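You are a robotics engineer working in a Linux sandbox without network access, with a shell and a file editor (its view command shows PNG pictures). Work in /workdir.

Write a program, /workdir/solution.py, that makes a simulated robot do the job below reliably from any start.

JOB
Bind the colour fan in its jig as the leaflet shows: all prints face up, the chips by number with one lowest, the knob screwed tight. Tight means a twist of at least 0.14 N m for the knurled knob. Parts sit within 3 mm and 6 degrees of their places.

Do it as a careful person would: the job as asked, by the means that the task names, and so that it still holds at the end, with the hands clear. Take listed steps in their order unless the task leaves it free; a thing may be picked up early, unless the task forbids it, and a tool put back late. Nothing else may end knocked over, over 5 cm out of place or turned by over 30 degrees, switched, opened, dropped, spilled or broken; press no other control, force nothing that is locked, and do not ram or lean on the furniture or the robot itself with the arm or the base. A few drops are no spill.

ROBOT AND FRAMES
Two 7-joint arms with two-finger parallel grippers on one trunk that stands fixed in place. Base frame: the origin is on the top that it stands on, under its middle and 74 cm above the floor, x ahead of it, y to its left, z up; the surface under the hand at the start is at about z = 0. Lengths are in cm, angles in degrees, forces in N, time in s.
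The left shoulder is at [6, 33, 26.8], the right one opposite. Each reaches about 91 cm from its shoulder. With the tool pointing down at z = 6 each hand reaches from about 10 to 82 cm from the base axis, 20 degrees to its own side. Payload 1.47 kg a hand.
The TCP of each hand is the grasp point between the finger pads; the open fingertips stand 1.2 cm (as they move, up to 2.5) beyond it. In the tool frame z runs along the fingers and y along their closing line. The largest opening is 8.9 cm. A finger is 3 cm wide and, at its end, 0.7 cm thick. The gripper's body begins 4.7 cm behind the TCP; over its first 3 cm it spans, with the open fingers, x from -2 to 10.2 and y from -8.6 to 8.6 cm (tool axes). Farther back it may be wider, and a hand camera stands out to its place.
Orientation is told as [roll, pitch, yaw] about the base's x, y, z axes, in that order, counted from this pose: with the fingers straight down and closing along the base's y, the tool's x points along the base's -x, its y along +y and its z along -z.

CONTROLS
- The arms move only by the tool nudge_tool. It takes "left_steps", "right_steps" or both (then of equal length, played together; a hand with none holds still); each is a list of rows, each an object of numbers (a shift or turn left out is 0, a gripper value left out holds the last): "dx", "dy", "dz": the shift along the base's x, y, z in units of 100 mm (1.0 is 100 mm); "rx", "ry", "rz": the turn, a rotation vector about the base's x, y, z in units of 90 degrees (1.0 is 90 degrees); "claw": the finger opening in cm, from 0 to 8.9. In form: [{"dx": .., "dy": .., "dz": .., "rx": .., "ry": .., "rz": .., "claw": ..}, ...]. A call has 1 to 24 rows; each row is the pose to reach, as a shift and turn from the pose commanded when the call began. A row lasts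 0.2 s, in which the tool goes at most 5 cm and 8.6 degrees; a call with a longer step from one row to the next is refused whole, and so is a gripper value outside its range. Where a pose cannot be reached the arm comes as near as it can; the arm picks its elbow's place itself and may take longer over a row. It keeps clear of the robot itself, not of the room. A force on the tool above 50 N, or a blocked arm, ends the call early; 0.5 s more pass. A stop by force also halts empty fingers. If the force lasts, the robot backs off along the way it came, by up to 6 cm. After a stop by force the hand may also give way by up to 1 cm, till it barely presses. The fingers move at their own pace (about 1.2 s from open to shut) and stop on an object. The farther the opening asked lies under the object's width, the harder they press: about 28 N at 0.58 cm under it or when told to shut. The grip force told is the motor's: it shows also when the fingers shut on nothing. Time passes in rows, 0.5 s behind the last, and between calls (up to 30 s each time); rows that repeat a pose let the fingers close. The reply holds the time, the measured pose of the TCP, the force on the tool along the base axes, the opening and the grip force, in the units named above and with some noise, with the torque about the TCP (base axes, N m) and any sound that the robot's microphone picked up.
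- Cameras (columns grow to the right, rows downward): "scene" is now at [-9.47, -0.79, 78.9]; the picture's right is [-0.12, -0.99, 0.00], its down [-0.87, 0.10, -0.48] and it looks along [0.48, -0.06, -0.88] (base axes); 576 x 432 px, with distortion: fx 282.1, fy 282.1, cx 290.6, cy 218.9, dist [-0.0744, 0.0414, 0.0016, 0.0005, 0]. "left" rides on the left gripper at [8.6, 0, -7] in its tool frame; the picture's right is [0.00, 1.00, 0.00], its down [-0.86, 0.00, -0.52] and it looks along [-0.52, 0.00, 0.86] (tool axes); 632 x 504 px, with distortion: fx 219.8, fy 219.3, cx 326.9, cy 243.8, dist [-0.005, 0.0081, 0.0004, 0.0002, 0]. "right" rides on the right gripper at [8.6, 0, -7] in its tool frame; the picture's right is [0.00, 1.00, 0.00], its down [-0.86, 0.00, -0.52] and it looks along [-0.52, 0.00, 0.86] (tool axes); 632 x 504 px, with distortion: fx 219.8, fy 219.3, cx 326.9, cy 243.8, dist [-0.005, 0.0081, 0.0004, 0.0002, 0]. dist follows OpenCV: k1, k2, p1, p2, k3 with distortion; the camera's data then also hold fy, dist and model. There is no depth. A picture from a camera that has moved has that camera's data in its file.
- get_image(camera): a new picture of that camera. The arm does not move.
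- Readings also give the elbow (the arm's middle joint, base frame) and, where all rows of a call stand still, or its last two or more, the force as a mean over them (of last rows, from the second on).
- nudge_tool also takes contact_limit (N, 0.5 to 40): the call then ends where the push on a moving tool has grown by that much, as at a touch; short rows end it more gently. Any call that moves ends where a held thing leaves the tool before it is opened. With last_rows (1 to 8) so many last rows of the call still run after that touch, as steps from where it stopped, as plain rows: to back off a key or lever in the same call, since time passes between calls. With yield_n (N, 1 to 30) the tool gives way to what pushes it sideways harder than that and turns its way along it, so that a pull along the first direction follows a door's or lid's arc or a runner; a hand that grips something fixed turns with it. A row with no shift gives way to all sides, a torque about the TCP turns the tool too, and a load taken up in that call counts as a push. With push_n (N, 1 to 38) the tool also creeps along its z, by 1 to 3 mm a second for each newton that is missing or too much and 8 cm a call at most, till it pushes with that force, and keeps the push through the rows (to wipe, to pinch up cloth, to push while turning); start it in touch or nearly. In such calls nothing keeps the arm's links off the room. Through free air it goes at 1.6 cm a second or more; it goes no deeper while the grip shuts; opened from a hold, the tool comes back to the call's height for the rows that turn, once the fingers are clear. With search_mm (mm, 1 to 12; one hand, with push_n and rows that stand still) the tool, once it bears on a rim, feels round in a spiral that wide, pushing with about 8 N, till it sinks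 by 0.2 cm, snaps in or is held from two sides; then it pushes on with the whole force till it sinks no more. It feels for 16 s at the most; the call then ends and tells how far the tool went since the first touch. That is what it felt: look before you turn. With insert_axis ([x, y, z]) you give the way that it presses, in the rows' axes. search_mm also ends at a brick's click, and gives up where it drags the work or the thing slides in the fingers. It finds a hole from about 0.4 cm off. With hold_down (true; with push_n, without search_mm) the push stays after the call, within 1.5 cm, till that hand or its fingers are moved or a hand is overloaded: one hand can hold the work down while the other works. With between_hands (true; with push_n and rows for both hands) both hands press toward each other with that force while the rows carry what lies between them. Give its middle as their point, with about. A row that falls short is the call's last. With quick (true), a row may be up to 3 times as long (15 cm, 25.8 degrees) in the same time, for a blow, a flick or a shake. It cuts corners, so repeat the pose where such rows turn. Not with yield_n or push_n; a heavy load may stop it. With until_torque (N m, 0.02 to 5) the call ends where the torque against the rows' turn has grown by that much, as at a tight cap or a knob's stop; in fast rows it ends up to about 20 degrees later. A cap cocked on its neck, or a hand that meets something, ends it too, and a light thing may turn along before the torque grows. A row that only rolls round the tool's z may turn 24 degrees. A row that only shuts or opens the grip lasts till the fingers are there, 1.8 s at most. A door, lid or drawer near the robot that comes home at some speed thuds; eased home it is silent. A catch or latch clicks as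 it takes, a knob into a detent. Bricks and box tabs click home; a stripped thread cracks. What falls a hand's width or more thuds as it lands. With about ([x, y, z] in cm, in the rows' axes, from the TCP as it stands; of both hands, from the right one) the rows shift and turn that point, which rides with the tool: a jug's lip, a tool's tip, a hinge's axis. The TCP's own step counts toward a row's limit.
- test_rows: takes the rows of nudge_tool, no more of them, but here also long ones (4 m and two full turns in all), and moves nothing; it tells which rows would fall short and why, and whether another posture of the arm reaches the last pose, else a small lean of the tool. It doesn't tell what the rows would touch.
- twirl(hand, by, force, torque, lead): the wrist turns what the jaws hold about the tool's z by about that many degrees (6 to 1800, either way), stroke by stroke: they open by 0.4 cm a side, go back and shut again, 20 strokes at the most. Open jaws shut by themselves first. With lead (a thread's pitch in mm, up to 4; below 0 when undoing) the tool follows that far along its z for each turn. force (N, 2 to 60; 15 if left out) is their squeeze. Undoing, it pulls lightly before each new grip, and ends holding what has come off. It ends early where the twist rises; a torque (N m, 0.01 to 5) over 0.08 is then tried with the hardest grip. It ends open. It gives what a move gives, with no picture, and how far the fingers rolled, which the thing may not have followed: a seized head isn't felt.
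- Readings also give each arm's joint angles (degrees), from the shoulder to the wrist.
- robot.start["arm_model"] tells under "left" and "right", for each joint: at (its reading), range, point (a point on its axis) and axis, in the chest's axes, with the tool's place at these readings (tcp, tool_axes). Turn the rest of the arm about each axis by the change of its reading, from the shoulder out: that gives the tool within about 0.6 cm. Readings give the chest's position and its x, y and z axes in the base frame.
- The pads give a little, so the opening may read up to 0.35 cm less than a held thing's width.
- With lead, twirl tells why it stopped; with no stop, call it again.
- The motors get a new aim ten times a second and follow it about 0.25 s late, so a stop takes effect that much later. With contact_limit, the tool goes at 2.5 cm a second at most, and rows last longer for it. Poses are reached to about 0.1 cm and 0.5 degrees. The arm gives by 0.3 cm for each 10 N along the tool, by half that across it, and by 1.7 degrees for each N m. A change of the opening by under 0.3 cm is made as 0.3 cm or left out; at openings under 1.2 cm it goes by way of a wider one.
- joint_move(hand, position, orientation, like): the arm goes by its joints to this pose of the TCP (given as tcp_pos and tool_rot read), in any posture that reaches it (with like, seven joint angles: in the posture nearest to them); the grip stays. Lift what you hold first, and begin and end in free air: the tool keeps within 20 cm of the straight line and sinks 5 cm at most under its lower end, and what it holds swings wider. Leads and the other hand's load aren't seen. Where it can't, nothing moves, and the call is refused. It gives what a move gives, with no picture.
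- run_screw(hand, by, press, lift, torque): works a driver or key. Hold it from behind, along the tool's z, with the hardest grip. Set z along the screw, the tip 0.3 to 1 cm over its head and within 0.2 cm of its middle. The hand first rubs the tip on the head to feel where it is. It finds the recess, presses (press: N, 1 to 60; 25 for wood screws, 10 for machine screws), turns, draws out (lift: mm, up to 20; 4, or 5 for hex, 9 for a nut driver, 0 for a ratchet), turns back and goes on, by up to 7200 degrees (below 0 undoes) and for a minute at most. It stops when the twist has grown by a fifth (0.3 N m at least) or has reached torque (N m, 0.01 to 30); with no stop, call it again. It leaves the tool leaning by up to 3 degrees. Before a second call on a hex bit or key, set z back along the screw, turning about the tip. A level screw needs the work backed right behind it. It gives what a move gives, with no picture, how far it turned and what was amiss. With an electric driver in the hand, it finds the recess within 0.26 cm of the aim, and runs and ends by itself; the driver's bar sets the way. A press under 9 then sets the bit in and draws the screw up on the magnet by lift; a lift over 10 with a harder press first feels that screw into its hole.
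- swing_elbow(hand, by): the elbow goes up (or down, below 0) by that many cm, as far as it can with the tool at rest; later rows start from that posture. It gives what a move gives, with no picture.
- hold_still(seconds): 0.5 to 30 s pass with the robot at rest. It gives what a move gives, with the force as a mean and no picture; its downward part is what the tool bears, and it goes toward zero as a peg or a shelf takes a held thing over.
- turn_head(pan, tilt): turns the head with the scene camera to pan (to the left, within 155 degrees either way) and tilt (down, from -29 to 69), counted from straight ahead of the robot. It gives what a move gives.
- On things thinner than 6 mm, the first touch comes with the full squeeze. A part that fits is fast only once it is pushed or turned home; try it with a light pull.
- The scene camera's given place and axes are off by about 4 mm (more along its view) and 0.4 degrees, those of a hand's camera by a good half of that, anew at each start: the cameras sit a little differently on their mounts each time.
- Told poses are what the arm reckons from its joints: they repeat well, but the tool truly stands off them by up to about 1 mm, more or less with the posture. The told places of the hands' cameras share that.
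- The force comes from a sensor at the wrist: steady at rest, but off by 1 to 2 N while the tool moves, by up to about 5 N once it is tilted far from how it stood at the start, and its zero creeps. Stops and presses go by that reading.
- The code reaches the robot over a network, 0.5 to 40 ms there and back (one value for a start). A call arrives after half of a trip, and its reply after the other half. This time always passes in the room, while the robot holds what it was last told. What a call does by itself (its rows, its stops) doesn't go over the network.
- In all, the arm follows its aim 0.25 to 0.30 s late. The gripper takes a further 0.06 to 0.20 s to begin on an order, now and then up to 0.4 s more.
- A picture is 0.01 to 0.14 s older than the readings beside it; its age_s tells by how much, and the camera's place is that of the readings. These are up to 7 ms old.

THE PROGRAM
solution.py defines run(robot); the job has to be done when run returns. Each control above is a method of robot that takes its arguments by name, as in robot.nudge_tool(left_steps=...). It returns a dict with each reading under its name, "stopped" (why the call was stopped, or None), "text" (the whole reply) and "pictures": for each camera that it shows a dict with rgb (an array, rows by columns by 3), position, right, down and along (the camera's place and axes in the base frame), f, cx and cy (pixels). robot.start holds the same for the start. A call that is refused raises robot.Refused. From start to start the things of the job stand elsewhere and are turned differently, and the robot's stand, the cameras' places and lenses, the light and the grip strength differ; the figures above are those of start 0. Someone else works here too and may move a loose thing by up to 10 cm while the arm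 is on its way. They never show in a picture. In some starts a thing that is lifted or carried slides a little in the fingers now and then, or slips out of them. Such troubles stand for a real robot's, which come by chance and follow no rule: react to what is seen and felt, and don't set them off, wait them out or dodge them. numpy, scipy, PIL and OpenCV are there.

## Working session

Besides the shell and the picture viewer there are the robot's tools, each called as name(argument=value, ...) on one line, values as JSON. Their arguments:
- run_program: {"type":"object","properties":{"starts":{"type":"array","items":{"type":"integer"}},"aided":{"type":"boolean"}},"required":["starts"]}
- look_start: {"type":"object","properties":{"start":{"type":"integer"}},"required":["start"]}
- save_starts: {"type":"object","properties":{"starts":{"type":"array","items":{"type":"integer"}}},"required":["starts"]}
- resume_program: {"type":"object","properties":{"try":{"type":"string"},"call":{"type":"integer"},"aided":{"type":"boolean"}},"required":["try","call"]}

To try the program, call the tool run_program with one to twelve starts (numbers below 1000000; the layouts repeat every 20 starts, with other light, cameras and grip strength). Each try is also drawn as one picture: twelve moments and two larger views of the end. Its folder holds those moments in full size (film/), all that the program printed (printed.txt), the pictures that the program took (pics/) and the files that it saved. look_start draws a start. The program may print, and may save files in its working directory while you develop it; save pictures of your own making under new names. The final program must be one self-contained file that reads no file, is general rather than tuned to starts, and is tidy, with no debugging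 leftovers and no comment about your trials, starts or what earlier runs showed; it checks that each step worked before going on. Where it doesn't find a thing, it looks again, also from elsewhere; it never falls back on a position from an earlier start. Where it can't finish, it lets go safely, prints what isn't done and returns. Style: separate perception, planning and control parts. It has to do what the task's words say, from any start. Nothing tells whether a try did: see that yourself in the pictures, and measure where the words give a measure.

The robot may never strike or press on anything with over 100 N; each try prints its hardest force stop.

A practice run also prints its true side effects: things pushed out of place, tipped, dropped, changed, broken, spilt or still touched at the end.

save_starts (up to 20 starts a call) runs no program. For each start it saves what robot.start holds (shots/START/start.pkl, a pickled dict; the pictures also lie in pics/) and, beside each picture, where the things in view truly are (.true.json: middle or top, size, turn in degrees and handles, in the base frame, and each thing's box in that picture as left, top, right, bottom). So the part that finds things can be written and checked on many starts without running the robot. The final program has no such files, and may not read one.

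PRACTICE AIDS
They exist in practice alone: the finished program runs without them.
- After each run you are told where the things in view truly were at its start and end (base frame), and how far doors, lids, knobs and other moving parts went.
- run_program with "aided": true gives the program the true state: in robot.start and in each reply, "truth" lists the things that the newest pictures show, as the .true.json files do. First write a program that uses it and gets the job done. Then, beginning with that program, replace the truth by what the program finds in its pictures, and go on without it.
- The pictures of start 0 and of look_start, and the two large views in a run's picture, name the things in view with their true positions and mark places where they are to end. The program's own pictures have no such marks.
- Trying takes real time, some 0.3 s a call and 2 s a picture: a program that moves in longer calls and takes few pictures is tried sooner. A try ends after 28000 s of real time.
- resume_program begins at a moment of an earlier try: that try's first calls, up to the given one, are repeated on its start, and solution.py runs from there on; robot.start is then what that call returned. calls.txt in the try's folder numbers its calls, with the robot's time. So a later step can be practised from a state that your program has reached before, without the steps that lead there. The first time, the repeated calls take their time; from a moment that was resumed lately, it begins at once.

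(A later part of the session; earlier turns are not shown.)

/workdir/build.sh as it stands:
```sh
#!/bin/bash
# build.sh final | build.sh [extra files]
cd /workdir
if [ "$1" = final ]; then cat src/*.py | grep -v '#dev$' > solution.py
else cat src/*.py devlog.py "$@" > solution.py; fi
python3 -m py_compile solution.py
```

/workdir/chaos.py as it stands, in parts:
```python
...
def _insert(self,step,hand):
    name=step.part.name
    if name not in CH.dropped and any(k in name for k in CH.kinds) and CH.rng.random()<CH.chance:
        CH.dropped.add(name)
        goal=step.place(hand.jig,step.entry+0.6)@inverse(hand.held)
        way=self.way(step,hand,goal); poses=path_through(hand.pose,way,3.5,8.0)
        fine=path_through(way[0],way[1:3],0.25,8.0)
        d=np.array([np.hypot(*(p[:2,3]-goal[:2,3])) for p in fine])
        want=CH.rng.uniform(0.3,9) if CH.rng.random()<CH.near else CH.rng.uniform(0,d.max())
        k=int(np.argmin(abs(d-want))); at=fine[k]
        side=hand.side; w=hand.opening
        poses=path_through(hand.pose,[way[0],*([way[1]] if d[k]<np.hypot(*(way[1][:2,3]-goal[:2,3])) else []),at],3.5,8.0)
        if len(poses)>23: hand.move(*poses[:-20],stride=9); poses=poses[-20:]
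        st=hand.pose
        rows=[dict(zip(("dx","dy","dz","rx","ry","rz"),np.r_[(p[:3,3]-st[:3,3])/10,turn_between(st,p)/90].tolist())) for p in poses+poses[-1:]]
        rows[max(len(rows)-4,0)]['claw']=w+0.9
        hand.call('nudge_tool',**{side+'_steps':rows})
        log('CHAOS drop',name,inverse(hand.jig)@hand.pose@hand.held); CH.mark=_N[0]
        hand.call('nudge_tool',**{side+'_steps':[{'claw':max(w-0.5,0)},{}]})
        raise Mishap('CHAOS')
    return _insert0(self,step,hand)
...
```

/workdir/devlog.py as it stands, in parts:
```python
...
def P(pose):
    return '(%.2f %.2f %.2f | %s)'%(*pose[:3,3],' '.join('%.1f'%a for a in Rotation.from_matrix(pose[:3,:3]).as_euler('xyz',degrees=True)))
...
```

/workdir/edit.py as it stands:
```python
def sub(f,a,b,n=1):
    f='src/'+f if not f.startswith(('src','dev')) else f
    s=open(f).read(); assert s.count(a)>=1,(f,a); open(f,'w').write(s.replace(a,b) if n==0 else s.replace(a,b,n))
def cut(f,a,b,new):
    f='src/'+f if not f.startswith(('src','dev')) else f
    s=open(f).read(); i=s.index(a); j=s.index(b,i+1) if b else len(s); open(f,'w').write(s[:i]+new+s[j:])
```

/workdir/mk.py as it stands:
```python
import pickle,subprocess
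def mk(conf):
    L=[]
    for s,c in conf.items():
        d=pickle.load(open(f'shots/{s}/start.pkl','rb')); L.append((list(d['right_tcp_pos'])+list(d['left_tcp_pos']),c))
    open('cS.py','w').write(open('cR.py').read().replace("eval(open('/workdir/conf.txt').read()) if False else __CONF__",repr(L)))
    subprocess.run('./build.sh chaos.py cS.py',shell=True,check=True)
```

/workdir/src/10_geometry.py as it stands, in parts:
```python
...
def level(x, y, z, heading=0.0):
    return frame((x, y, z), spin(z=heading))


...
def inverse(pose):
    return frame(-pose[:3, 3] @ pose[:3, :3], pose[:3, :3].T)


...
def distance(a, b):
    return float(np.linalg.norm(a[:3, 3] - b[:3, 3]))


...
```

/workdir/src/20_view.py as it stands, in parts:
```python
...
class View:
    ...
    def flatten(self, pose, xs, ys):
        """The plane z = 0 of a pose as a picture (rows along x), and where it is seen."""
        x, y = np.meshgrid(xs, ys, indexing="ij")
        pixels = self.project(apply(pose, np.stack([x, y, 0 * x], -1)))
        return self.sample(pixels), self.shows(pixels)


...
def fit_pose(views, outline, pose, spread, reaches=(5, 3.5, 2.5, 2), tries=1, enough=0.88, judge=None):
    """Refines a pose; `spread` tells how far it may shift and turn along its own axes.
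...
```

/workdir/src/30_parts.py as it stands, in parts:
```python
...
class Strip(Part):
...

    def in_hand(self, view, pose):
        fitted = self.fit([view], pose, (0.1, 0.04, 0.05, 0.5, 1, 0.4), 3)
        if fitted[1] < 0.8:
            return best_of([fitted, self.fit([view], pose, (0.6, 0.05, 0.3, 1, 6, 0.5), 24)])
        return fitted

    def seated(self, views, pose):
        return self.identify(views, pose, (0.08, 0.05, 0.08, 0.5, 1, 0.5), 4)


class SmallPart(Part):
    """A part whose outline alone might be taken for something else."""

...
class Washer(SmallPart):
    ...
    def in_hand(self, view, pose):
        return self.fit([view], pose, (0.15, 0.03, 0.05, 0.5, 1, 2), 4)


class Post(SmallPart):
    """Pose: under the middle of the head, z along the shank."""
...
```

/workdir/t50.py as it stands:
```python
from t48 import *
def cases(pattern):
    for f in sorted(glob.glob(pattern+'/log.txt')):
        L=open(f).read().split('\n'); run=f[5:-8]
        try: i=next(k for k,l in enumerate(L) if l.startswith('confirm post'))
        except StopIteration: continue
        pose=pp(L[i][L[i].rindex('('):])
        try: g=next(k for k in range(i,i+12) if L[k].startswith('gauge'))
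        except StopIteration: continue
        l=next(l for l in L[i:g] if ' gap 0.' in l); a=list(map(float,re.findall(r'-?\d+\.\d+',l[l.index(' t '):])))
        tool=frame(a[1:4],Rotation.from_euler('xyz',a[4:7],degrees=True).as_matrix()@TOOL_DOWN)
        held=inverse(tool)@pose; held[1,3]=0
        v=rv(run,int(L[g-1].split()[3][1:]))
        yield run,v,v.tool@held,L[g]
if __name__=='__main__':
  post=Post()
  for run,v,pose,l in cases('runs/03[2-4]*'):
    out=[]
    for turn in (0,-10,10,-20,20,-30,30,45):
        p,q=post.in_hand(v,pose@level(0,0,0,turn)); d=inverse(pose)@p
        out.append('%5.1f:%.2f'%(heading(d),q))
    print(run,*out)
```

```bash
cd /workdir; python3 - <<'E'
from edit import sub,cut
cut('30_parts.py','''    def in_hand(self, view, pose):
        """The two edges''',None,'''    def in_hand(self, view, pose):
        """The shank may roll as it is gripped, so the head is first turned till its near wall shows sharpest.
        The two edges of that wall lie close together, so the search then keeps near each guess."""
        def sharpness(turned):
            wall = view.flatten(turned @ level(0, 0, 0.2), np.arange(0.4, 1.11, 0.04), np.arange(-0.6, 0.61, 0.05))[0]
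            return np.sum(np.diff(wall.mean((1, 2))) ** 2)
        pose = max((pose @ level(0, 0, 0, turn) for turn in np.arange(-45, 45, 0.5)), key=sharpness)
        return fit_pose([view], self.outline, pose, (0.12, 0.03, 0.03, 0.5, 1.5, 1), (2, 2, 1.5), 8, enough=0.85,
                        judge=lambda fitted: 1 - 0.6 * distance(fitted, pose))


''')
E
python3 - <<'E'
from t50 import *
post=Post()
for run,v,pose,l in cases('runs/03[0-4]*'):
    p,q=post.in_hand(v,pose); print(run,P(inverse(pose)@p),'%.2f'%q,l)
E
```

```text
030_start0 (0.05 0.01 -0.00 | 0.2 -0.2 0.6) 0.71 gauge (0.02 -0.04 0.00 | 0.3 -0.4 -0.7) 0.88
030_start11 (0.04 0.01 -0.00 | -0.0 0.1 -1.0) 0.65 gauge (0.04 -0.03 0.01 | 0.3 -3.9 -1.2) 0.75
030_start4 (0.09 0.01 -0.00 | 0.0 -0.5 0.5) 0.94 gauge (0.03 -0.04 0.00 | 0.2 -0.6 -0.6) 0.93
030_start5 (-0.02 0.02 0.00 | -0.1 -0.9 2.0) 0.98 gauge (0.05 0.00 0.00 | 0.0 -1.0 0.2) 0.87
031_start0 (0.05 0.00 0.00 | 0.2 0.0 -0.0) 0.78 gauge (0.01 -0.03 0.00 | 0.1 -0.4 -1.1) 0.7
031_start11 (0.06 -0.02 -0.00 | 0.2 -0.1 -0.8) 0.60 gauge (0.05 0.02 -0.00 | 0.1 -0.1 0.0) 0.6
031_start4 (0.07 -0.01 0.00 | -0.1 -1.1 -0.1) 0.91 gauge (-0.01 -0.04 0.00 | 0.1 -0.1 -1.1) 0.92
031_start5 (-0.04 -0.00 0.00 | -0.0 -0.4 -0.7) 0.92 gauge (-0.02 0.01 0.00 | -0.1 -0.8 -0.2) 0.84
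032_start0 (0.08 0.01 -0.00 | 0.2 -0.1 -0.8) 0.85 gauge (0.04 -0.04 -0.00 | 0.3 -0.4 -1.2) 0.83
032_start11 (0.07 0.01 -0.00 | -0.0 0.3 0.2) 0.59 gauge (0.07 -0.04 0.01 | 0.3 -3.6 -0.8) 0.69
033_start13 (0.06 0.00 -0.00 | -0.0 0.1 -0.1) 0.91 gauge (0.00 -0.01 -0.00 | 0.0 0.0 -0.8) 0.89
033_start16 (0.05 0.02 -0.00 | -0.0 0.1 0.6) 0.92 gauge (0.02 -0.05 0.00 | 0.1 -0.0 -1.2) 0.97
033_start2 (0.03 -0.02 -0.00 | 0.1 0.3 -0.2) 0.88 gauge (0.02 -0.02 -0.00 | 0.2 0.2 -0.4) 0.93
033_start4 (0.10 0.01 -0.00 | -0.1 -0.8 0.6) 0.89 gauge (0.05 -0.01 -0.00 | -0.0 -0.9 -0.1) 0.92
034_start40 (0.14 0.01 -0.00 | -0.1 -0.7 0.1) 0.83 gauge (0.08 -0.01 -0.00 | -0.0 -0.7 -0.2) 0.87
034_start41 (0.06 0.01 -0.00 | -0.1 0.4 -1.0) 0.61 gauge (0.04 0.01 -0.00 | -0.1 0.6 -0.5) 0.62
034_start42 (0.08 -0.01 0.00 | -0.2 -1.1 0.6) 0.95 gauge (0.07 0.04 0.00 | -0.2 -1.2 0.7) 0.91
034_start43 (0.03 -0.05 -0.00 | 0.1 -0.6 5.3) 0.87 gauge (-0.03 0.04 0.00 | -0.1 -0.7 2.6) 0.83
034_start44 (0.02 -0.00 0.00 | 0.0 -0.1 -0.1) 0.94 gauge (-0.01 0.00 0.00 | -0.0 -0.0 -0.1) 0.9
034_start45 (-0.02 -0.02 0.00 | 0.1 -0.0 0.4) 0.92 gauge (-0.01 -0.01 0.00 | 0.0 -0.0 0.1) 0.93
034_start46 (-0.02 0.04 -0.00 | -0.1 -0.0 -0.1) 0.92 gauge (0.03 -0.01 -0.00 | -0.0 -0.3 -0.3) 0.85
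034_start47 (-0.03 -0.01 0.00 | -0.1 -0.9 4.6) 0.71 gauge (0.03 0.01 -0.00 | 0.0 -0.2 0.6) 0.77
034_start48 (0.09 -0.01 -0.00 | 0.1 0.0 0.4) 0.82 gauge (-0.00 -0.00 -0.00 | 0.1 0.3 0.2) 0.86
034_start49 (-0.02 -0.01 0.00 | -0.1 -0.5 0.3) 0.93 gauge (0.01 0.02 -0.00 | -0.0 -0.3 0.6) 0.93
034_start50 (0.04 0.01 -0.00 | -0.0 0.1 -9.9) 0.82 gauge (-0.00 -0.02 0.00 | -0.0 -0.3 -1.4) 0.75
034_start51 (-0.04 0.00 0.00 | -0.0 -0.1 0.4) 0.92 gauge (-0.05 -0.03 0.00 | -0.0 -0.8 -0.9) 0.87
```

```bash
cd /workdir; cp -r src src_bak35; sed -i 's/want=CH.rng.uniform(0.3,9)/want=CH.rng.uniform(0.3,getattr(CH,"within",9))/' chaos.py; python3 - <<'E'
from mk import mk
names=['back cover','chip 1','chip 2','chip 3']
mk({s:dict(kinds=('chip','cover'),near=1.0,within=4,upto=5,again={n:1 for n in names},cap=300) for s in (1,3,6,8,10,12,15,18)})
E
```

```text
(no output)
```

run_program(starts=[1,3,6,8,10,12,15,18])

```text
start 1: the program ran to its end; ended at 1407 s after 769 calls; force stops 0; side effects: none; picture: runs/039_start1/film.png
truly, at the start (base frame, cm): binding post middle [36.2, -28.5, 3.9], turned -90.0 degrees; back cover middle [38.2, 40.8, 2.2], turned -92.0 degrees; red chip middle [24.4, -15.4, 2.1], turned -90.0 degrees; orange chip middle [23.4, 28.2, 2.1], turned -92.0 degrees; yellow chip middle [38.6, -15.3, 2.1], turned -90.0 degrees; green chip middle [37.4, 21.0, 2.1], turned -92.0 degrees; teal chip middle [24.0, 41.4, 2.1], turned -92.0 degrees; blue chip middle [24.5, -28.6, 2.1], turned -90.0 degrees; purple chip middle [37.9, 34.2, 2.1], turned -92.0 degrees; pink chip middle [24.4, -8.8, 2.1], turned -90.0 degrees; brown chip middle [23.2, 21.6, 2.1], turned -92.0 degrees; grey chip middle [38.6, -8.7, 2.1], turned -90.0 degrees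; silver chip middle [23.7, 34.8, 2.1], turned -92.0 degrees; white chip middle [37.6, 27.6, 2.1], turned -92.0 degrees; title cover middle [24.5, -22.0, 2.2], turned -90.0 degrees; nylon washer middle [35.7, -22.1, 2.1], turned -90.0 degrees
truly, at the end (base frame, cm): binding post middle [21.7, 4.0, 4.2], turned -90.0 degrees; back cover middle [25.7, 4.0, 2.2], turned -90.0 degrees; red chip middle [25.7, 3.9, 2.4], turned -90.0 degrees; orange chip middle [25.8, 4.0, 2.7], turned -89.0 degrees; yellow chip middle [25.8, 4.0, 2.9], turned -90.0 degrees; green chip middle [37.4, 21.0, 2.1], turned -92.0 degrees; teal chip middle [24.0, 41.4, 2.1], turned -92.0 degrees; blue chip middle [24.0, -30.4, 2.1], turned -92.0 degrees; purple chip middle [37.9, 34.2, 2.1], turned -92.0 degrees; pink chip middle [24.7, -10.7, 2.1], turned -92.0 degrees; brown chip middle [23.2, 21.6, 2.1], turned -92.0 degrees; grey chip middle [38.7, -11.0, 2.1], turned -91.0 degrees; silver chip middle [23.7, 34.8, 2.1], turned -92.0 degrees; white chip middle [37.6, 27.6, 2.1], turned -92.0 degrees; title cover middle [24.3, -23.8, 2.2], turned -92.0 degrees; nylon washer middle [35.4, -24.3, 2.1], turned -91.0 degrees
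back cover|139|calls|CHAOS|CHAOS|the fingers |the fingers 
chip 1|187|calls|CHAOS|the fingers |the fingers |CHAOS|it slipped o
chip 2|129|calls|CHAOS|the fingers |CHAOS
chip 3|239|calls|CHAOS|the fingers |the fingers |the fingers |the fingers |CHAOS
The fan is bound and the knob is tight.
cpu 178 calls 769 looks 193

start 3: the program ran to its end; ended at 1021 s after 506 calls; force stops 0; side effects: none; picture: runs/039_start3/film.png
truly, at the start (base frame, cm): binding post middle [41.0, -28.4, 3.9], turned -90.0 degrees; back cover middle [38.7, 37.5, 2.2], turned -86.0 degrees; red chip middle [29.3, -15.2, 2.1], turned -90.0 degrees; orange chip middle [25.3, 23.4, 2.1], turned -86.0 degrees; yellow chip middle [43.5, -15.2, 2.1], turned -90.0 degrees; green chip middle [39.9, 17.7, 2.1], turned -86.0 degrees; teal chip middle [24.5, 36.6, 2.1], turned -86.0 degrees; blue chip middle [29.3, -28.4, 2.1], turned -90.0 degrees; purple chip middle [39.1, 30.9, 2.1], turned -86.0 degrees; pink chip middle [29.3, -8.6, 2.1], turned -90.0 degrees; brown chip middle [25.8, 16.8, 2.1], turned -86.0 degrees; grey chip middle [43.5, -8.6, 2.1], turned -90.0 degrees; silver chip middle [24.9, 30.0, 2.1], turned -86.0 degrees; white chip middle [39.5, 24.3, 2.1], turned -86.0 degrees; title cover middle [29.3, -21.8, 2.2], turned -90.0 degrees; nylon washer middle [40.5, -22.0, 2.1], turned -90.0 degrees
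truly, at the end (base frame, cm): binding post middle [26.7, 4.0, 4.2], turned -88.0 degrees; back cover middle [30.7, 4.0, 2.2], turned 90.0 degrees; red chip middle [29.7, -3.3, 0.6], turned -90.0 degrees; orange chip middle [25.3, 23.4, 2.1], turned -86.0 degrees; yellow chip middle [43.5, -15.3, 2.1], turned -90.0 degrees; green chip middle [39.9, 17.7, 2.1], turned -86.0 degrees; teal chip middle [24.5, 36.6, 2.1], turned -86.0 degrees; blue chip middle [29.3, -28.5, 2.1], turned -90.0 degrees; purple chip middle [39.1, 30.9, 2.1], turned -86.0 degrees; pink chip middle [29.3, -8.7, 2.1], turned -90.0 degrees; brown chip middle [25.8, 16.8, 2.1], turned -86.0 degrees; grey chip middle [43.5, -8.7, 2.1], turned -90.0 degrees; silver chip middle [24.9, 30.0, 2.1], turned -86.0 degrees; white chip middle [39.5, 24.3, 2.1], turned -86.0 degrees; title cover middle [29.3, -21.9, 2.2], turned -90.0 degrees; nylon washer middle [40.5, -22.1, 2.1], turned -90.0 degrees
back cover|112|calls|CHAOS|CHAOS|the fingers 
chip 1|310|calls|CHAOS
Stopped: CAP chip 1. Not done: chip 1, chip 2, chip 3.
cpu 117 calls 506 looks 125

start 6: the program ran to its end; ended at 1281 s after 667 calls; force stops 0; side effects: none; picture: runs/039_start6/film.png
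truly, at the start (base frame, cm): binding post middle [32.2, -30.6, 3.9], turned 23.0 degrees; back cover middle [36.4, 34.4, 2.2], turned -91.0 degrees; red chip middle [22.8, -21.1, 2.1], turned -83.0 degrees; orange chip middle [21.9, 21.6, 2.1], turned -91.0 degrees; yellow chip middle [36.9, -19.4, 2.1], turned -83.0 degrees; green chip middle [35.9, 14.6, 2.1], turned -91.0 degrees; teal chip middle [22.2, 34.8, 2.1], turned -91.0 degrees; blue chip middle [24.4, -34.2, 2.1], turned -83.0 degrees; purple chip middle [36.2, 27.8, 2.1], turned -91.0 degrees; pink chip middle [22.0, -14.6, 2.1], turned -83.0 degrees; brown chip middle [21.7, 15.0, 2.1], turned -91.0 degrees; grey chip middle [36.1, -12.9, 2.1], turned -83.0 degrees; silver chip middle [22.0, 28.2, 2.1], turned -91.0 degrees; white chip middle [36.1, 21.2, 2.1], turned -91.0 degrees; title cover middle [23.6, -27.7, 2.2], turned -83.0 degrees; nylon washer middle [34.8, -26.5, 2.1], turned -83.0 degrees
truly, at the end (base frame, cm): binding post middle [21.7, -1.0, 4.2], turned 0.0 degrees; back cover middle [25.7, -0.9, 2.2], turned 90.0 degrees; red chip middle [25.7, -1.0, 2.4], turned -90.0 degrees; orange chip middle [25.8, -0.9, 2.7], turned -90.0 degrees; yellow chip middle [25.7, -0.9, 2.9], turned -90.0 degrees; green chip middle [35.9, 14.6, 2.1], turned -91.0 degrees; teal chip middle [22.2, 34.8, 2.1], turned -91.0 degrees; blue chip middle [24.7, -34.2, 2.1], turned -85.0 degrees; purple chip middle [36.2, 27.8, 2.1], turned -91.0 degrees; pink chip middle [22.8, -14.4, 2.1], turned -86.0 degrees; brown chip middle [21.7, 15.0, 2.1], turned -91.0 degrees; grey chip middle [37.1, -13.3, 2.1], turned -82.0 degrees; silver chip middle [22.0, 28.2, 2.1], turned -91.0 degrees; white chip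 middle [36.1, 21.2, 2.1], turned -91.0 degrees; title cover middle [24.1, -27.6, 2.2], turned -85.0 degrees; nylon washer middle [35.2, -26.8, 2.1], turned -85.0 degrees
back cover|121|calls|CHAOS|CHAOS
chip 1|280|calls|CHAOS|the fingers |the fingers |the fingers |the fingers |CHAOS|the fingers 
chip 2|103|calls|CHAOS|CHAOS|the fingers 
chip 3|88|calls|it is not wh|CHAOS|CHAOS
The fan is bound and the knob is tight.
cpu 166 calls 667 looks 170

start 8: the program ran to its end; ended at 1270 s after 651 calls; force stops 0; side effects: none; picture: runs/039_start8/film.png
truly, at the start (base frame, cm): binding post middle [34.9, -34.0, 3.9], turned -94.0 degrees; back cover middle [36.4, 32.3, 2.2], turned -83.0 degrees; red chip middle [24.1, -20.1, 2.1], turned -94.0 degrees; orange chip middle [23.8, 17.5, 2.1], turned -83.0 degrees; yellow chip middle [38.3, -21.0, 2.1], turned -94.0 degrees; green chip middle [38.7, 12.7, 2.1], turned -83.0 degrees; teal chip middle [22.2, 30.6, 2.1], turned -83.0 degrees; blue chip middle [23.3, -33.3, 2.1], turned -94.0 degrees; purple chip middle [37.1, 25.8, 2.1], turned -83.0 degrees; pink chip middle [24.5, -13.5, 2.1], turned -94.0 degrees; brown chip middle [24.6, 11.0, 2.1], turned -83.0 degrees; grey chip middle [38.7, -14.4, 2.1], turned -94.0 degrees; silver chip middle [23.0, 24.1, 2.1], turned -83.0 degrees; white chip middle [37.9, 19.2, 2.1], turned -83.0 degrees; title cover middle [23.7, -26.7, 2.2], turned -94.0 degrees; nylon washer middle [34.9, -27.6, 2.1], turned -94.0 degrees
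truly, at the end (base frame, cm): binding post middle [21.7, -0.9, 4.2], turned -90.0 degrees; back cover middle [25.6, -1.0, 2.2], turned -90.0 degrees; red chip middle [25.8, -0.9, 2.4], turned -90.0 degrees; orange chip middle [25.3, 6.1, 1.1], turned -90.0 degrees; yellow chip middle [38.3, -21.2, 2.1], turned -93.0 degrees; green chip middle [38.7, 12.7, 2.1], turned -83.0 degrees; teal chip middle [22.3, 30.7, 2.1], turned -83.0 degrees; blue chip middle [23.3, -33.5, 2.1], turned -94.0 degrees; purple chip middle [37.1, 25.8, 2.1], turned -83.0 degrees; pink chip middle [24.5, -13.8, 2.1], turned -93.0 degrees; brown chip middle [24.6, 11.1, 2.1], turned -83.0 degrees; grey chip middle [38.7, -14.6, 2.1], turned -93.0 degrees; silver chip middle [23.0, 24.1, 2.1], turned -83.0 degrees; white chip middle [37.9, 19.2, 2.1], turned -83.0 degrees; title cover middle [23.7, -26.9, 2.2], turned -94.0 degrees; nylon washer middle [34.9, -27.8, 2.1], turned -93.0 degrees
back cover|100|calls|CHAOS|CHAOS
chip 1|161|calls|CHAOS|the fingers |the fingers |CHAOS
chip 2|316|calls|CHAOS
Stopped: CAP chip 2. Not done: chip 2, chip 3.
cpu 153 calls 651 looks 159

start 10: the program ran to its end; ended at 1231 s after 645 calls; force stops 0; side effects: none; picture: runs/039_start10/film.png
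truly, at the start (base frame, cm): binding post middle [31.0, -34.0, 3.9], turned 145.0 degrees; back cover middle [35.8, 34.0, 2.2], turned -93.0 degrees; red chip middle [21.7, -20.6, 2.1], turned -87.0 degrees; orange chip middle [20.8, 21.6, 2.1], turned -93.0 degrees; yellow chip middle [35.9, -19.9, 2.1], turned -87.0 degrees; green chip middle [34.6, 14.2, 2.1], turned -93.0 degrees; teal chip middle [21.6, 34.8, 2.1], turned -93.0 degrees; blue chip middle [22.4, -33.8, 2.1], turned -87.0 degrees; purple chip middle [35.4, 27.4, 2.1], turned -93.0 degrees; pink chip middle [21.4, -14.0, 2.1], turned -87.0 degrees; brown chip middle [20.4, 15.0, 2.1], turned -93.0 degrees; grey chip middle [35.5, -13.3, 2.1], turned -87.0 degrees; silver chip middle [21.2, 28.2, 2.1], turned -93.0 degrees; white chip middle [35.0, 20.8, 2.1], turned -93.0 degrees; title cover middle [22.1, -27.2, 2.2], turned -87.0 degrees; nylon washer middle [33.3, -26.8, 2.1], turned -87.0 degrees
truly, at the end (base frame, cm): binding post middle [21.7, -1.0, 4.2], turned 180.0 degrees; back cover middle [25.7, -1.0, 2.2], turned 90.0 degrees; red chip middle [25.7, -1.0, 2.4], turned -90.0 degrees; orange chip middle [25.7, -1.0, 2.7], turned -90.0 degrees; yellow chip middle [25.7, -1.0, 2.9], turned -90.0 degrees; green chip middle [34.6, 14.2, 2.1], turned -93.0 degrees; blue chip middle [22.4, -33.9, 2.1], turned -87.0 degrees; purple chip middle [35.4, 27.4, 2.1], turned -93.0 degrees; pink chip middle [21.5, -14.1, 2.1], turned -87.0 degrees; brown chip middle [20.4, 15.0, 2.1], turned -93.0 degrees; grey chip middle [35.6, -13.4, 2.1], turned -87.0 degrees; silver chip middle [21.2, 28.2, 2.1], turned -93.0 degrees; white chip middle [35.0, 20.8, 2.1], turned -93.0 degrees; title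 cover middle [22.1, -27.3, 2.2], turned -87.0 degrees; nylon washer middle [33.3, -27.0, 2.1], turned -87.0 degrees; knurled knob middle [42.0, -37.6, 1.2], turned -173.0 degrees
back cover|129|calls|CHAOS|the fingers |the fingers |the fingers |CHAOS
chip 1|224|calls|CHAOS|the fingers |the fingers |the fingers |CHAOS
chip 2|139|calls|CHAOS|the fingers |CHAOS
chip 3|78|calls|CHAOS|CHAOS
The fan is bound and the knob is tight.
cpu 150 calls 645 looks 169

start 12: the program ran to its end; ended at 1325 s after 703 calls; force stops 0; side effects: none; picture: runs/039_start12/film.png
truly, at the start (base frame, cm): binding post middle [30.3, -37.7, 3.9], turned -166.0 degrees; back cover middle [37.8, 27.5, 2.2], turned -99.0 degrees; red chip middle [22.1, -25.2, 2.1], turned -88.0 degrees; orange chip middle [21.6, 16.8, 2.1], turned -99.0 degrees; yellow chip middle [36.3, -24.7, 2.1], turned -88.0 degrees; green chip middle [34.5, 8.0, 2.1], turned -99.0 degrees; teal chip middle [23.8, 29.8, 2.1], turned -99.0 degrees; blue chip middle [22.6, -38.3, 2.1], turned -88.0 degrees; purple chip middle [36.7, 21.0, 2.1], turned -99.0 degrees; pink chip middle [21.9, -18.6, 2.1], turned -88.0 degrees; brown chip middle [20.5, 10.3, 2.1], turned -99.0 degrees; grey chip middle [36.1, -18.1, 2.1], turned -88.0 degrees; silver chip middle [22.7, 23.3, 2.1], turned -99.0 degrees; white chip middle [35.6, 14.5, 2.1], turned -99.0 degrees; title cover middle [22.4, -31.7, 2.2], turned -88.0 degrees; nylon washer middle [33.6, -31.6, 2.1], turned -88.0 degrees
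truly, at the end (base frame, cm): binding post middle [21.8, -6.0, 4.2], turned 180.0 degrees; back cover middle [25.8, -6.0, 2.2], turned 90.0 degrees; red chip middle [25.8, -6.1, 2.4], turned -90.0 degrees; orange chip middle [25.8, -6.0, 2.7], turned -90.0 degrees; yellow chip middle [25.8, -6.1, 2.9], turned -90.0 degrees; green chip middle [35.0, 8.5, 2.1], turned -98.0 degrees; teal chip middle [23.7, 30.1, 2.1], turned -98.0 degrees; blue chip middle [22.6, -38.3, 2.1], turned -88.0 degrees; purple chip middle [36.8, 21.6, 2.1], turned -98.0 degrees; pink chip middle [21.9, -18.6, 2.1], turned -88.0 degrees; brown chip middle [21.1, 10.5, 2.1], turned -98.0 degrees; grey chip middle [36.1, -18.1, 2.1], turned -88.0 degrees; silver chip middle [22.9, 23.6, 2.1], turned -98.0 degrees; white chip middle [35.9, 15.0, 2.1], turned -98.0 degrees; title cover middle [22.4, -31.7, 2.2], turned -88.0 degrees; nylon washer middle [33.6, -31.6, 2.1], turned -88.0 degrees
back cover|124|calls|CHAOS|the fingers |CHAOS|the fingers 
chip 1|184|calls|CHAOS|the fingers |the fingers |the fingers |CHAOS
chip 2|186|calls|CHAOS|CHAOS|the fingers |it slipped o|it slipped o
chip 3|134|calls|CHAOS|CHAOS
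The fan is bound and the knob is tight.
cpu 181 calls 703 looks 174

start 15: the program ran to its end; ended at 1124 s after 593 calls; force stops 0; side effects: none; picture: runs/039_start15/film.png
truly, at the start (base frame, cm): binding post middle [34.0, -34.4, 3.9], turned -99.0 degrees; back cover middle [35.5, 31.6, 2.2], turned -90.0 degrees; red chip middle [24.3, -20.2, 2.1], turned -90.0 degrees; orange chip middle [21.4, 18.3, 2.1], turned -90.0 degrees; yellow chip middle [38.5, -20.2, 2.1], turned -90.0 degrees; green chip middle [35.6, 11.8, 2.1], turned -90.0 degrees; teal chip middle [21.3, 31.5, 2.1], turned -90.0 degrees; blue chip middle [24.3, -33.4, 2.1], turned -90.0 degrees; purple chip middle [35.5, 25.0, 2.1], turned -90.0 degrees; pink chip middle [24.3, -13.6, 2.1], turned -90.0 degrees; brown chip middle [21.4, 11.7, 2.1], turned -90.0 degrees; grey chip middle [38.5, -13.6, 2.1], turned -90.0 degrees; silver chip middle [21.3, 24.9, 2.1], turned -90.0 degrees; white chip middle [35.6, 18.4, 2.1], turned -90.0 degrees; title cover middle [24.3, -26.8, 2.2], turned -90.0 degrees; nylon washer middle [35.5, -27.0, 2.1], turned -90.0 degrees
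truly, at the end (base frame, cm): binding post middle [21.7, -1.0, 4.2], turned -90.0 degrees; back cover middle [25.7, -1.0, 2.2], turned -90.0 degrees; red chip middle [25.8, -1.0, 2.4], turned -90.0 degrees; orange chip middle [25.7, -1.0, 2.7], turned -90.0 degrees; yellow chip middle [25.7, -1.0, 2.9], turned -90.0 degrees; green chip middle [35.7, 11.9, 2.1], turned -90.0 degrees; teal chip middle [21.3, 31.6, 2.1], turned -90.0 degrees; blue chip middle [24.3, -33.4, 2.1], turned -90.0 degrees; purple chip middle [35.5, 25.1, 2.1], turned -90.0 degrees; pink chip middle [24.3, -13.6, 2.1], turned -90.0 degrees; brown chip middle [21.4, 11.7, 2.1], turned -90.0 degrees; grey chip middle [38.5, -13.6, 2.1], turned -90.0 degrees; silver chip middle [21.3, 25.0, 2.1], turned -90.0 degrees; white chip middle [35.6, 18.5, 2.1], turned -90.0 degrees; title cover middle [24.3, -26.8, 2.2], turned -90.0 degrees; nylon washer middle [35.5, -27.0, 2.1], turned -90.0 degrees
back cover|131|calls|CHAOS|the fingers |CHAOS|it is not wh
chip 1|185|calls|CHAOS|the fingers |it is not wh|it is not wh|CHAOS
chip 2|97|calls|CHAOS|CHAOS
chip 3|93|calls|CHAOS|CHAOS
The fan is bound and the knob is tight.
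cpu 157 calls 593 looks 151

start 18: the program ran to its end; ended at 1452 s after 838 calls; force stops 0; side effects: none; picture: runs/039_start18/film.png
truly, at the start (base frame, cm): binding post middle [33.2, -23.9, 3.9], turned -95.0 degrees; back cover middle [36.5, 43.1, 2.2], turned -101.0 degrees; red chip middle [22.8, -9.7, 2.1], turned -95.0 degrees; orange chip middle [19.9, 33.0, 2.1], turned -101.0 degrees; yellow chip middle [36.9, -11.0, 2.1], turned -95.0 degrees; green chip middle [32.6, 23.7, 2.1], turned -101.0 degrees; teal chip middle [22.5, 45.9, 2.1], turned -101.0 degrees; blue chip middle [21.5, -22.8, 2.1], turned -95.0 degrees; purple chip middle [35.2, 36.7, 2.1], turned -101.0 degrees; pink chip middle [23.4, -3.1, 2.1], turned -95.0 degrees; brown chip middle [18.6, 26.5, 2.1], turned -101.0 degrees; grey chip middle [37.5, -4.5, 2.1], turned -95.0 degrees; silver chip middle [21.2, 39.5, 2.1], turned -101.0 degrees; white chip middle [33.9, 30.2, 2.1], turned -101.0 degrees; title cover middle [22.2, -16.3, 2.2], turned -95.0 degrees; nylon washer middle [33.3, -17.5, 2.1], turned -95.0 degrees
truly, at the end (base frame, cm): binding post middle [21.7, 9.5, 4.2], turned -93.0 degrees; back cover middle [25.6, 9.3, 2.2], turned 87.0 degrees; red chip middle [25.6, 9.3, 2.4], turned -93.0 degrees; orange chip middle [25.7, 9.3, 2.7], turned -92.0 degrees; yellow chip middle [37.5, -11.7, 2.1], turned -95.0 degrees; green chip middle [33.1, 24.3, 2.1], turned -100.0 degrees; teal chip middle [22.5, 46.2, 2.1], turned -99.0 degrees; blue chip middle [22.0, -23.3, 2.1], turned -96.0 degrees; purple chip middle [35.3, 37.3, 2.1], turned -100.0 degrees; pink chip middle [24.0, -4.1, 2.1], turned -93.0 degrees; brown chip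 middle [19.2, 26.7, 2.1], turned -100.0 degrees; grey chip middle [38.1, -5.2, 2.1], turned -95.0 degrees; silver chip middle [21.4, 39.7, 2.1], turned -99.0 degrees; white chip middle [34.2, 30.8, 2.1], turned -100.0 degrees; title cover middle [22.7, -16.8, 2.2], turned -96.0 degrees; nylon washer middle [33.9, -18.2, 2.1], turned -95.0 degrees
back cover|112|calls|CHAOS|CHAOS|the fingers 
chip 1|245|calls|CHAOS|the fingers |CHAOS|the fingers |it slipped o
chip 2|398|calls|CHAOS|the fingers |CHAOS|it does not |it does not |the fingers |it does not |it does not |it slipped o
Stopped: CAP chip 2. Not done: chip 2, chip 3.
cpu 122 calls 838 looks 198
```

```bash
cd /workdir; cat pl.sh; ./pl.sh 039 3 "chip 1" 60 150
```

```text
#!/bin/bash
# pl.sh run start part [n] [cols]: summary of one part's step
f=$(ls -d runs/$1*_start$2)/log.txt
awk -v p="========= $3" '$0==p{on=1;next} /^=====/{if(on)exit} on' $f | grep -E "CHAOS|RESULT|MISHAP|^drag|^fetch|^tamp|^confirm|^check|FAILED|push_n.*contact" | sed -E 's/ q -?[0-9]+ .*(STOP|$)/ \1/; s/.*push_n.* t [0-9.]+ ([-0-9. ]+)\|.* F ([-0-9. ]+) Tz.*/   end \1 F \2/; s/(back cover|title cover|chip [0-9]+|washer|knob) //; s/^confirm .*->/confirm/; s/^(fetch [a-z]+) \([^)]*\)/\1/; s/180.0/180/g; s/ -?0\.0\b/ 0/g' | cut -c1-${5:-130} | head -${4:-30}
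fetch right take (29.84 -15.15 4.15 | 180 0 -0.2) leave (31.02 4.00 5.05 | 180 0 -0.3)
confirm (29.26 -15.17 2.24 | 0 0 -0.2) 1.0
CHAOS drop (-0.34 -0.43 8.05 | -0.3 0 0)
MISHAP CHAOS
RESULT (-0.96 -7.26 0.82 | -18.3 0.5 -1.0) 0.85
RESULT (-0.94 -7.21 0.79 | -21.5 0.3 -0.7) 0.87
drag right (29.98 -3.79 2.62 | 180 0 89.7) [[0.0, 0], [12.94, 0.11], [-0.03, 3.71]]
   end 36.42 -3.8 3.77  F 0.1 0.2 0.2
   end 42.96 -3.7 3.66  F -2.4 -0.2 3.6
   end 42.94 0.04 2.48  F 0 -1.1 2.5
RESULT (-0.85 -7.17 0.83 | -20.8 0.1 -0.8) 0.87
RESULT (-0.76 -7.16 0.80 | -20.6 0.1 -1.2) 0.91
drag right (30.16 -3.74 2.68 | 180 0 89.3) [[0.0, 0], [12.75, 0.1]]
   end 36.56 -3.68 3.75  F 0 0.3 0.2
   end 42.94 -3.63 3.65  F -1.8 -0.2 3.5
RESULT (-0.72 -7.15 0.78 | -20.4 0.2 -0.7) 0.9
RESULT (-0.61 -7.17 0.77 | -20.4 0.2 -1.0) 0.91
drag right (30.31 -3.74 2.64 | 180 0 89.4) [[-6.0, -0.05]]
   end 24.38 -3.77 3.85  F 1.8 0.6 3.6
RESULT (-1.72 -7.44 0.90 | -20.6 -1.2 -4.3) 0.95
RESULT (-1.74 -7.43 0.91 | -20.8 -1.1 -4.2) 0.97
drag right (29.14 -4.01 2.68 | 180 0 86.2) [[0.0, -0.57]]
   end 29.18 -4.45 3.98  F 0 2.4 3.4
RESULT (-1.71 -7.40 0.89 | -20.6 -0.8 -3.5) 0.96
drag right (29.17 -3.98 2.70 | 180 0 86.9) [[0.0, -0.6]]
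   end 29.26 -4.43 3.96  F -0.1 2.4 3.1
RESULT (-1.71 -7.34 0.87 | -20.7 -0.4 -2.7) 0.95
drag right (29.19 -3.92 2.71 | 180 0 87.8) [[0.0, 0], [13.71, 0.11], [-0.03, 3.84]]
   end 36.04 -3.82 3.73  F 0 0.6 0
   end 37.07 -3.83 3.64  F 0.1 0.4 -0.2
RESULT (-1.36 -7.19 0.85 | -21.5 0.4 -0.3) 0.89
RESULT (-1.32 -7.17 0.80 | -20.5 0.2 -0.8) 0.89
drag right (29.59 -3.75 2.67 | 180 0 89.7) [[0.0, 0], [13.32, 0.11]]
   end 36.25 -3.68 3.71  F -0.1 0.3 -0.1
   end 40.46 -3.74 3.67  F 0.3 0.3 0.2
RESULT (-1.19 -7.17 0.83 | -20.7 0.8 -0.4) 0.86
RESULT (-1.14 -7.18 0.81 | -20.7 0.2 -0.8) 0.88
drag right (29.78 -3.77 2.67 | 180 0 89.7) [[-6.0, -0.05]]
   end 23.93 -3.77 3.66  F 2.6 -0.7 4.2
RESULT (-1.22 -7.18 0.75 | -17.5 -0.3 -1.0) 0.91
RESULT (-1.25 -7.15 0.73 | -17.5 -0.1 -1.0) 0.89
drag right (29.66 -3.74 2.69 | 180 0 89.5) [[0.01, -0.85]]
   end 29.68 -4.45 3.64  F -0.1 2.7 3.6
RESULT (-1.26 -7.20 0.72 | -15.3 0 -0.8) 0.9
drag right (29.66 -3.79 2.75 | 180 0 89.7) [[0.01, -0.8]]
   end 29.63 -4.41 3.66  F -1.0 3.0 5.0
RESULT (-1.25 -7.20 0.70 | -16.1 0.3 -0.8) 0.89
drag right (29.66 -3.79 2.69 | 180 0 89.6) [[0.0, 0], [13.25, 0.11], [-0.03, 3.7]]
   end 29.78 -3.71 3.67  F 0.3 0.8 0.3
RESULT (-1.25 -7.18 0.68 | -16.1 0.1 -1.1) 0.88
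drag right (29.67 -3.77 2.68 | 180 0 89.3) [[0.0, 0], [13.24, 0.11]]
   end 36.3 -3.72 3.65  F -1.9 0.4 3.5
   end 42.9 -3.61 3.64  F -1.7 0.4 3.6
RESULT (-1.34 -7.16 0.64 | -16.3 0.2 -0.9) 0.89
RESULT (-1.25 -7.19 0.69 | -16.4 0.1 -0.9) 0.9
drag right (29.67 -3.77 2.68 | 180 0 89.6) [[-6.0, -0.05]]
   end 23.66 -3.81 3.65  F 2.2 1.0 3.4
RESULT (-1.20 -7.18 0.64 | -16.2 0.3 -1.1) 0.87
RESULT (-1.25 -7.17 0.68 | -16.5 0.1 -1.1) 0.87
drag right (29.66 -3.75 2.67 | 180 0 89.3) [[0.01, -0.83]]
```

```bash
cd /workdir; ./pl.sh 039 8 "chip 2" 60 150
```

```text
fetch left take (24.40 17.57 4.15 | 180 0 6.5) leave (26.29 -1.00 5.29 | 180 0 -0.2)
confirm (23.92 17.51 2.24 | 0 0 6.5) 0.94
CHAOS drop (-0.26 0.47 8.09 | 0.2 0 0.3)
MISHAP CHAOS
RESULT (-1.15 7.05 1.28 | 31.2 0.1 0.9) 0.83
RESULT (-1.03 7.02 1.28 | 34.6 0.4 0.6) 0.82
drag left (25.03 6.92 2.76 | 180 0 90.3) [[0.0, 0], [13.03, -0.05], [-0.01, -3.52]]
   end 31.55 6.89 3.92  F 0.4 0.3 0.4
   end 38.06 6.87 2.41  F -1.6 0.4 4.4
   end 38.0 3.33 2.43  F 0.4 0.8 1.3
RESULT (-1.03 7.08 1.24 | 35.8 0.6 0.6) 0.9
RESULT (-0.97 7.02 1.29 | 34.5 0.2 0.6) 0.83
drag left (25.08 6.92 2.79 | 180 0 90.4) [[0.0, 0], [12.97, -0.05]]
   end 31.67 6.93 3.91  F 0.2 0.6 0.5
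   end 32.42 6.9 3.62  F 0.2 0.8 0.7
RESULT (-0.87 7.03 1.30 | 34.8 0.3 0) 0.83
RESULT (-0.84 6.98 1.29 | 35.1 0.4 0) 0.85
drag left (25.23 6.88 2.77 | 180 0 89.8) [[-6.0, 0.02]]
   end 19.16 6.93 4.43  F 0.1 0.6 1.0
RESULT (-1.19 7.28 1.37 | 36.3 0.2 4.7) 0.91
RESULT (-1.20 7.33 1.29 | 35.7 0.4 4.6) 0.88
drag left (24.79 7.23 2.75 | 180 0 94.4) [[0.0, 0.67]]
   end 24.9 7.84 4.72  F -0.3 -0.7 3.2
RESULT (-1.19 7.31 1.31 | 35.7 0.4 4.3) 0.88
drag left (24.81 7.22 2.77 | 180 0 94.1) [[0.0, 0.69]]
   end 24.84 7.77 4.7  F -0.2 -1.1 3.0
RESULT (-1.18 7.28 1.29 | 35.6 0.7 4.2) 0.89
drag left (24.82 7.18 2.71 | 180 0 94.0) [[0.0, 0], [13.18, -0.05], [-0.01, -3.78]]
   end 31.39 7.16 3.72  F -0.1 0.7 0.9
   end 37.97 7.12 2.73  F -0.2 0.8 0.7
   end 38.02 3.39 2.44  F -0.7 3.3 4.2
RESULT (-0.85 7.14 1.23 | 34.4 0.5 1.4) 0.87
RESULT (-0.79 7.11 1.30 | 35.3 0.4 1.4) 0.87
drag left (25.25 7.01 2.76 | 180 0 91.2) [[0.0, 0], [12.79, -0.05]]
   end 31.62 6.95 4.01  F -0.5 0.7 0.6
   end 32.55 6.92 3.63  F -0.5 1.0 1.2
RESULT (-0.65 7.06 1.28 | 34.8 0.2 0.5) 0.84
RESULT (-0.63 7.02 1.29 | 34.2 0.2 0.6) 0.84
drag left (25.43 6.92 2.81 | 180 0 90.4) [[-6.0, 0.02]]
   end 19.37 6.93 4.48  F 0.2 0.7 0.7
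RESULT (-0.95 7.34 1.20 | 35.9 0.1 5.5) 0.9
RESULT (-1.01 7.41 1.30 | 35.7 0.5 5.6) 0.9
drag left (24.97 7.31 2.75 | 180 0 95.4) [[0.0, 0.59]]
   end 25.05 7.77 4.72  F 0.5 -0.6 3.3
RESULT (-0.98 7.37 1.33 | 35.6 0.2 5.0) 0.88
drag left (25.01 7.27 2.80 | 180 0 94.8) [[0.0, 0.63]]
   end 25.09 7.76 4.7  F -0.9 -1.4 4.9
RESULT (-0.97 7.34 1.30 | 35.4 0.5 4.6) 0.9
drag left (25.02 7.24 2.76 | 180 0 94.4) [[0.0, 0], [12.97, -0.05], [-0.01, -3.84]]
   end 31.53 7.19 3.83  F 0.1 -0.1 2.6
   end 32.67 7.19 3.62  F 0.4 1.1 0.5
RESULT (-0.38 7.04 1.28 | 34.8 0.5 0.1) 0.86
RESULT (-0.33 6.98 1.28 | 34.2 0.2 0.2) 0.81
drag left (25.73 6.88 2.79 | 180 0 89.9) [[0.0, 0], [12.33, -0.05]]
   end 31.92 6.89 3.91  F 0.2 1.1 0.4
   end 32.69 6.86 3.63  F 0.8 1.2 0.3
RESULT (-0.25 7.02 1.25 | 34.3 0.6 0.1) 0.88
RESULT (-0.21 6.99 1.28 | 34.0 -0.1 0.3) 0.85
drag left (25.85 6.89 2.81 | 180 0 90.1) [[-6.0, 0.02]]
   end 19.78 6.92 4.49  F 0.4 0.5 1.1
```

```bash
cd /workdir; ./pl.sh 039 18 "chip 2" 90 150
```

```text
fetch left take (21.15 32.85 4.18 | 180 20.0 -11.6) leave (26.88 9.03 5.32 | 180 20.0 -0.3)
confirm (19.73 33.07 2.24 | 0 0 -11.6) 1.0
CHAOS drop (-0.78 2.10 8.13 | 0 -0.2 -0.9)
MISHAP CHAOS
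RESULT (-2.74 9.33 0.24 | 0 0 -5.5) 0.99
RESULT (-2.74 9.30 0.24 | 0 0 -5.5) 1.0
fetch left take (23.58 18.30 2.15 | 180 0 -5.7) leave (26.02 9.03 5.29 | 180 0 -0.3)
confirm (23.03 18.34 0.24 | 0 0 -5.8) 1.0
MISHAP the fingers did not get hold of it
RESULT (-2.74 9.29 0.24 | 0 0 -5.5) 0.99
drag left (23.08 18.34 2.74 | 180 0 84.2) [[0.0, 0], [14.74, -0.07], [-0.03, -5.79]]
   end 28.03 18.27 2.69  F -0.6 0.1 3.8
   end 32.99 18.32 2.68  F -0.3 -0.3 3.9
   end 37.82 18.28 2.7  F -0.6 -2.8 1.3
   end 37.8 12.5 2.69  F 0.2 0.4 3.7
RESULT (9.35 6.46 0.24 | 0 0 -42.2) 0.99
fetch left take (37.81 13.01 2.15 | 180 0 -42.5) leave (38.29 12.57 2.50 | 180 0 89.7)
confirm (35.09 15.50 0.24 | 0 0 -42.5) 1.0
RESULT (12.42 0.24 0.24 | 0 0 90.0) 0.97
fetch right take (38.20 9.71 2.15 | 180 0 89.7) leave (26.10 9.06 5.29 | 180 0 0.3)
confirm (38.22 9.15 0.24 | 0 0 89.6) 0.98
CHAOS drop (0.47 -0.05 7.84 | 0 0 5.1)
MISHAP CHAOS
RESULT (0.88 1.34 4.26 | 90.0 1.0 -29.4) 0.83
fetch right take (26.77 10.44 7.66 | -180 1.0 -29.7) leave (36.73 8.98 4.76 | 155.0 0 89.7)
RESULT (11.64 0.19 0.50 | 25.9 0.2 89.2) 0.72
drag right (36.81 9.17 2.22 | 180 0 179.0) [[3.0, -0.03]]
   end 39.88 9.17 2.7  F -1.0 -0.8 4.6
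RESULT (13.99 0.37 0.24 | 0 0 91.0) 0.93
fetch right take (39.76 9.83 2.15 | 180 0 90.7) leave (26.10 9.06 5.29 | 180 0 0.3)
confirm (39.81 9.27 0.24 | 0 0 90.6) 0.97
MISHAP it does not go down in its place
RESULT (13.99 0.45 0.24 | 0 0 90.7) 0.98
fetch right take (39.77 8.72 2.15 | 180 0 90.4) leave (24.90 9.05 5.29 | 180 0 0.3)
confirm (39.78 9.37 0.24 | 0 0 90.4) 0.95
MISHAP it does not go down in its place
RESULT (13.97 0.58 0.24 | 0 0 90.8) 0.98
fetch right take (39.74 9.54 2.15 | 180 0 90.5) leave (38.27 8.97 2.50 | 180 0 89.7)
confirm (39.80 9.51 0.24 | 0 0 90.5) 0.94
RESULT (12.46 -0.03 0.24 | 0 0 90.3) 1.0
fetch right take (38.23 9.44 2.15 | 180 0 90.0) leave (26.10 9.06 5.29 | 180 0 0.3)
confirm (38.24 8.87 0.24 | 0 0 90.0) 1.0
MISHAP the fingers did not get hold of it
RESULT (11.86 -0.04 0.24 | 0 0 90.3) 0.98
drag right (37.63 8.93 2.74 | 180 0 -179.9) [[3.0, 0]]
   end 40.63 8.97 2.67  F -0.5 0.6 3.5
RESULT (14.30 0.10 0.24 | 0 0 92.4) 0.98
fetch right take (40.05 9.56 2.15 | 180 0 92.2) leave (26.10 9.06 5.29 | 180 0 0.3)
confirm (40.10 8.99 0.24 | 0 0 92.0) 1.0
MISHAP it does not go down in its place
RESULT (14.28 0.19 0.24 | 0 0 92.5) 0.99
fetch right take (40.08 8.46 2.15 | 180 0 92.2) leave (24.90 9.05 5.29 | 180 0 0.3)
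confirm (40.08 9.10 0.24 | 0 0 92.1) 0.93
MISHAP it does not go down in its place
RESULT (14.29 0.29 0.24 | 0 0 92.3) 0.98
fetch right take (40.06 9.25 2.15 | 180 0 92.0) leave (38.27 8.97 2.50 | 180 0 89.7)
confirm (40.11 9.21 0.24 | 0 0 92.1) 0.99
RESULT (12.44 -0.01 0.24 | 0 0 90.0) 0.98
fetch right take (38.21 9.47 2.15 | 180 0 89.7) leave (26.10 9.06 5.29 | 180 0 0.3)
confirm (38.26 8.90 0.24 | 0 0 89.7) 0.98
MISHAP it slipped out of the fingers
```

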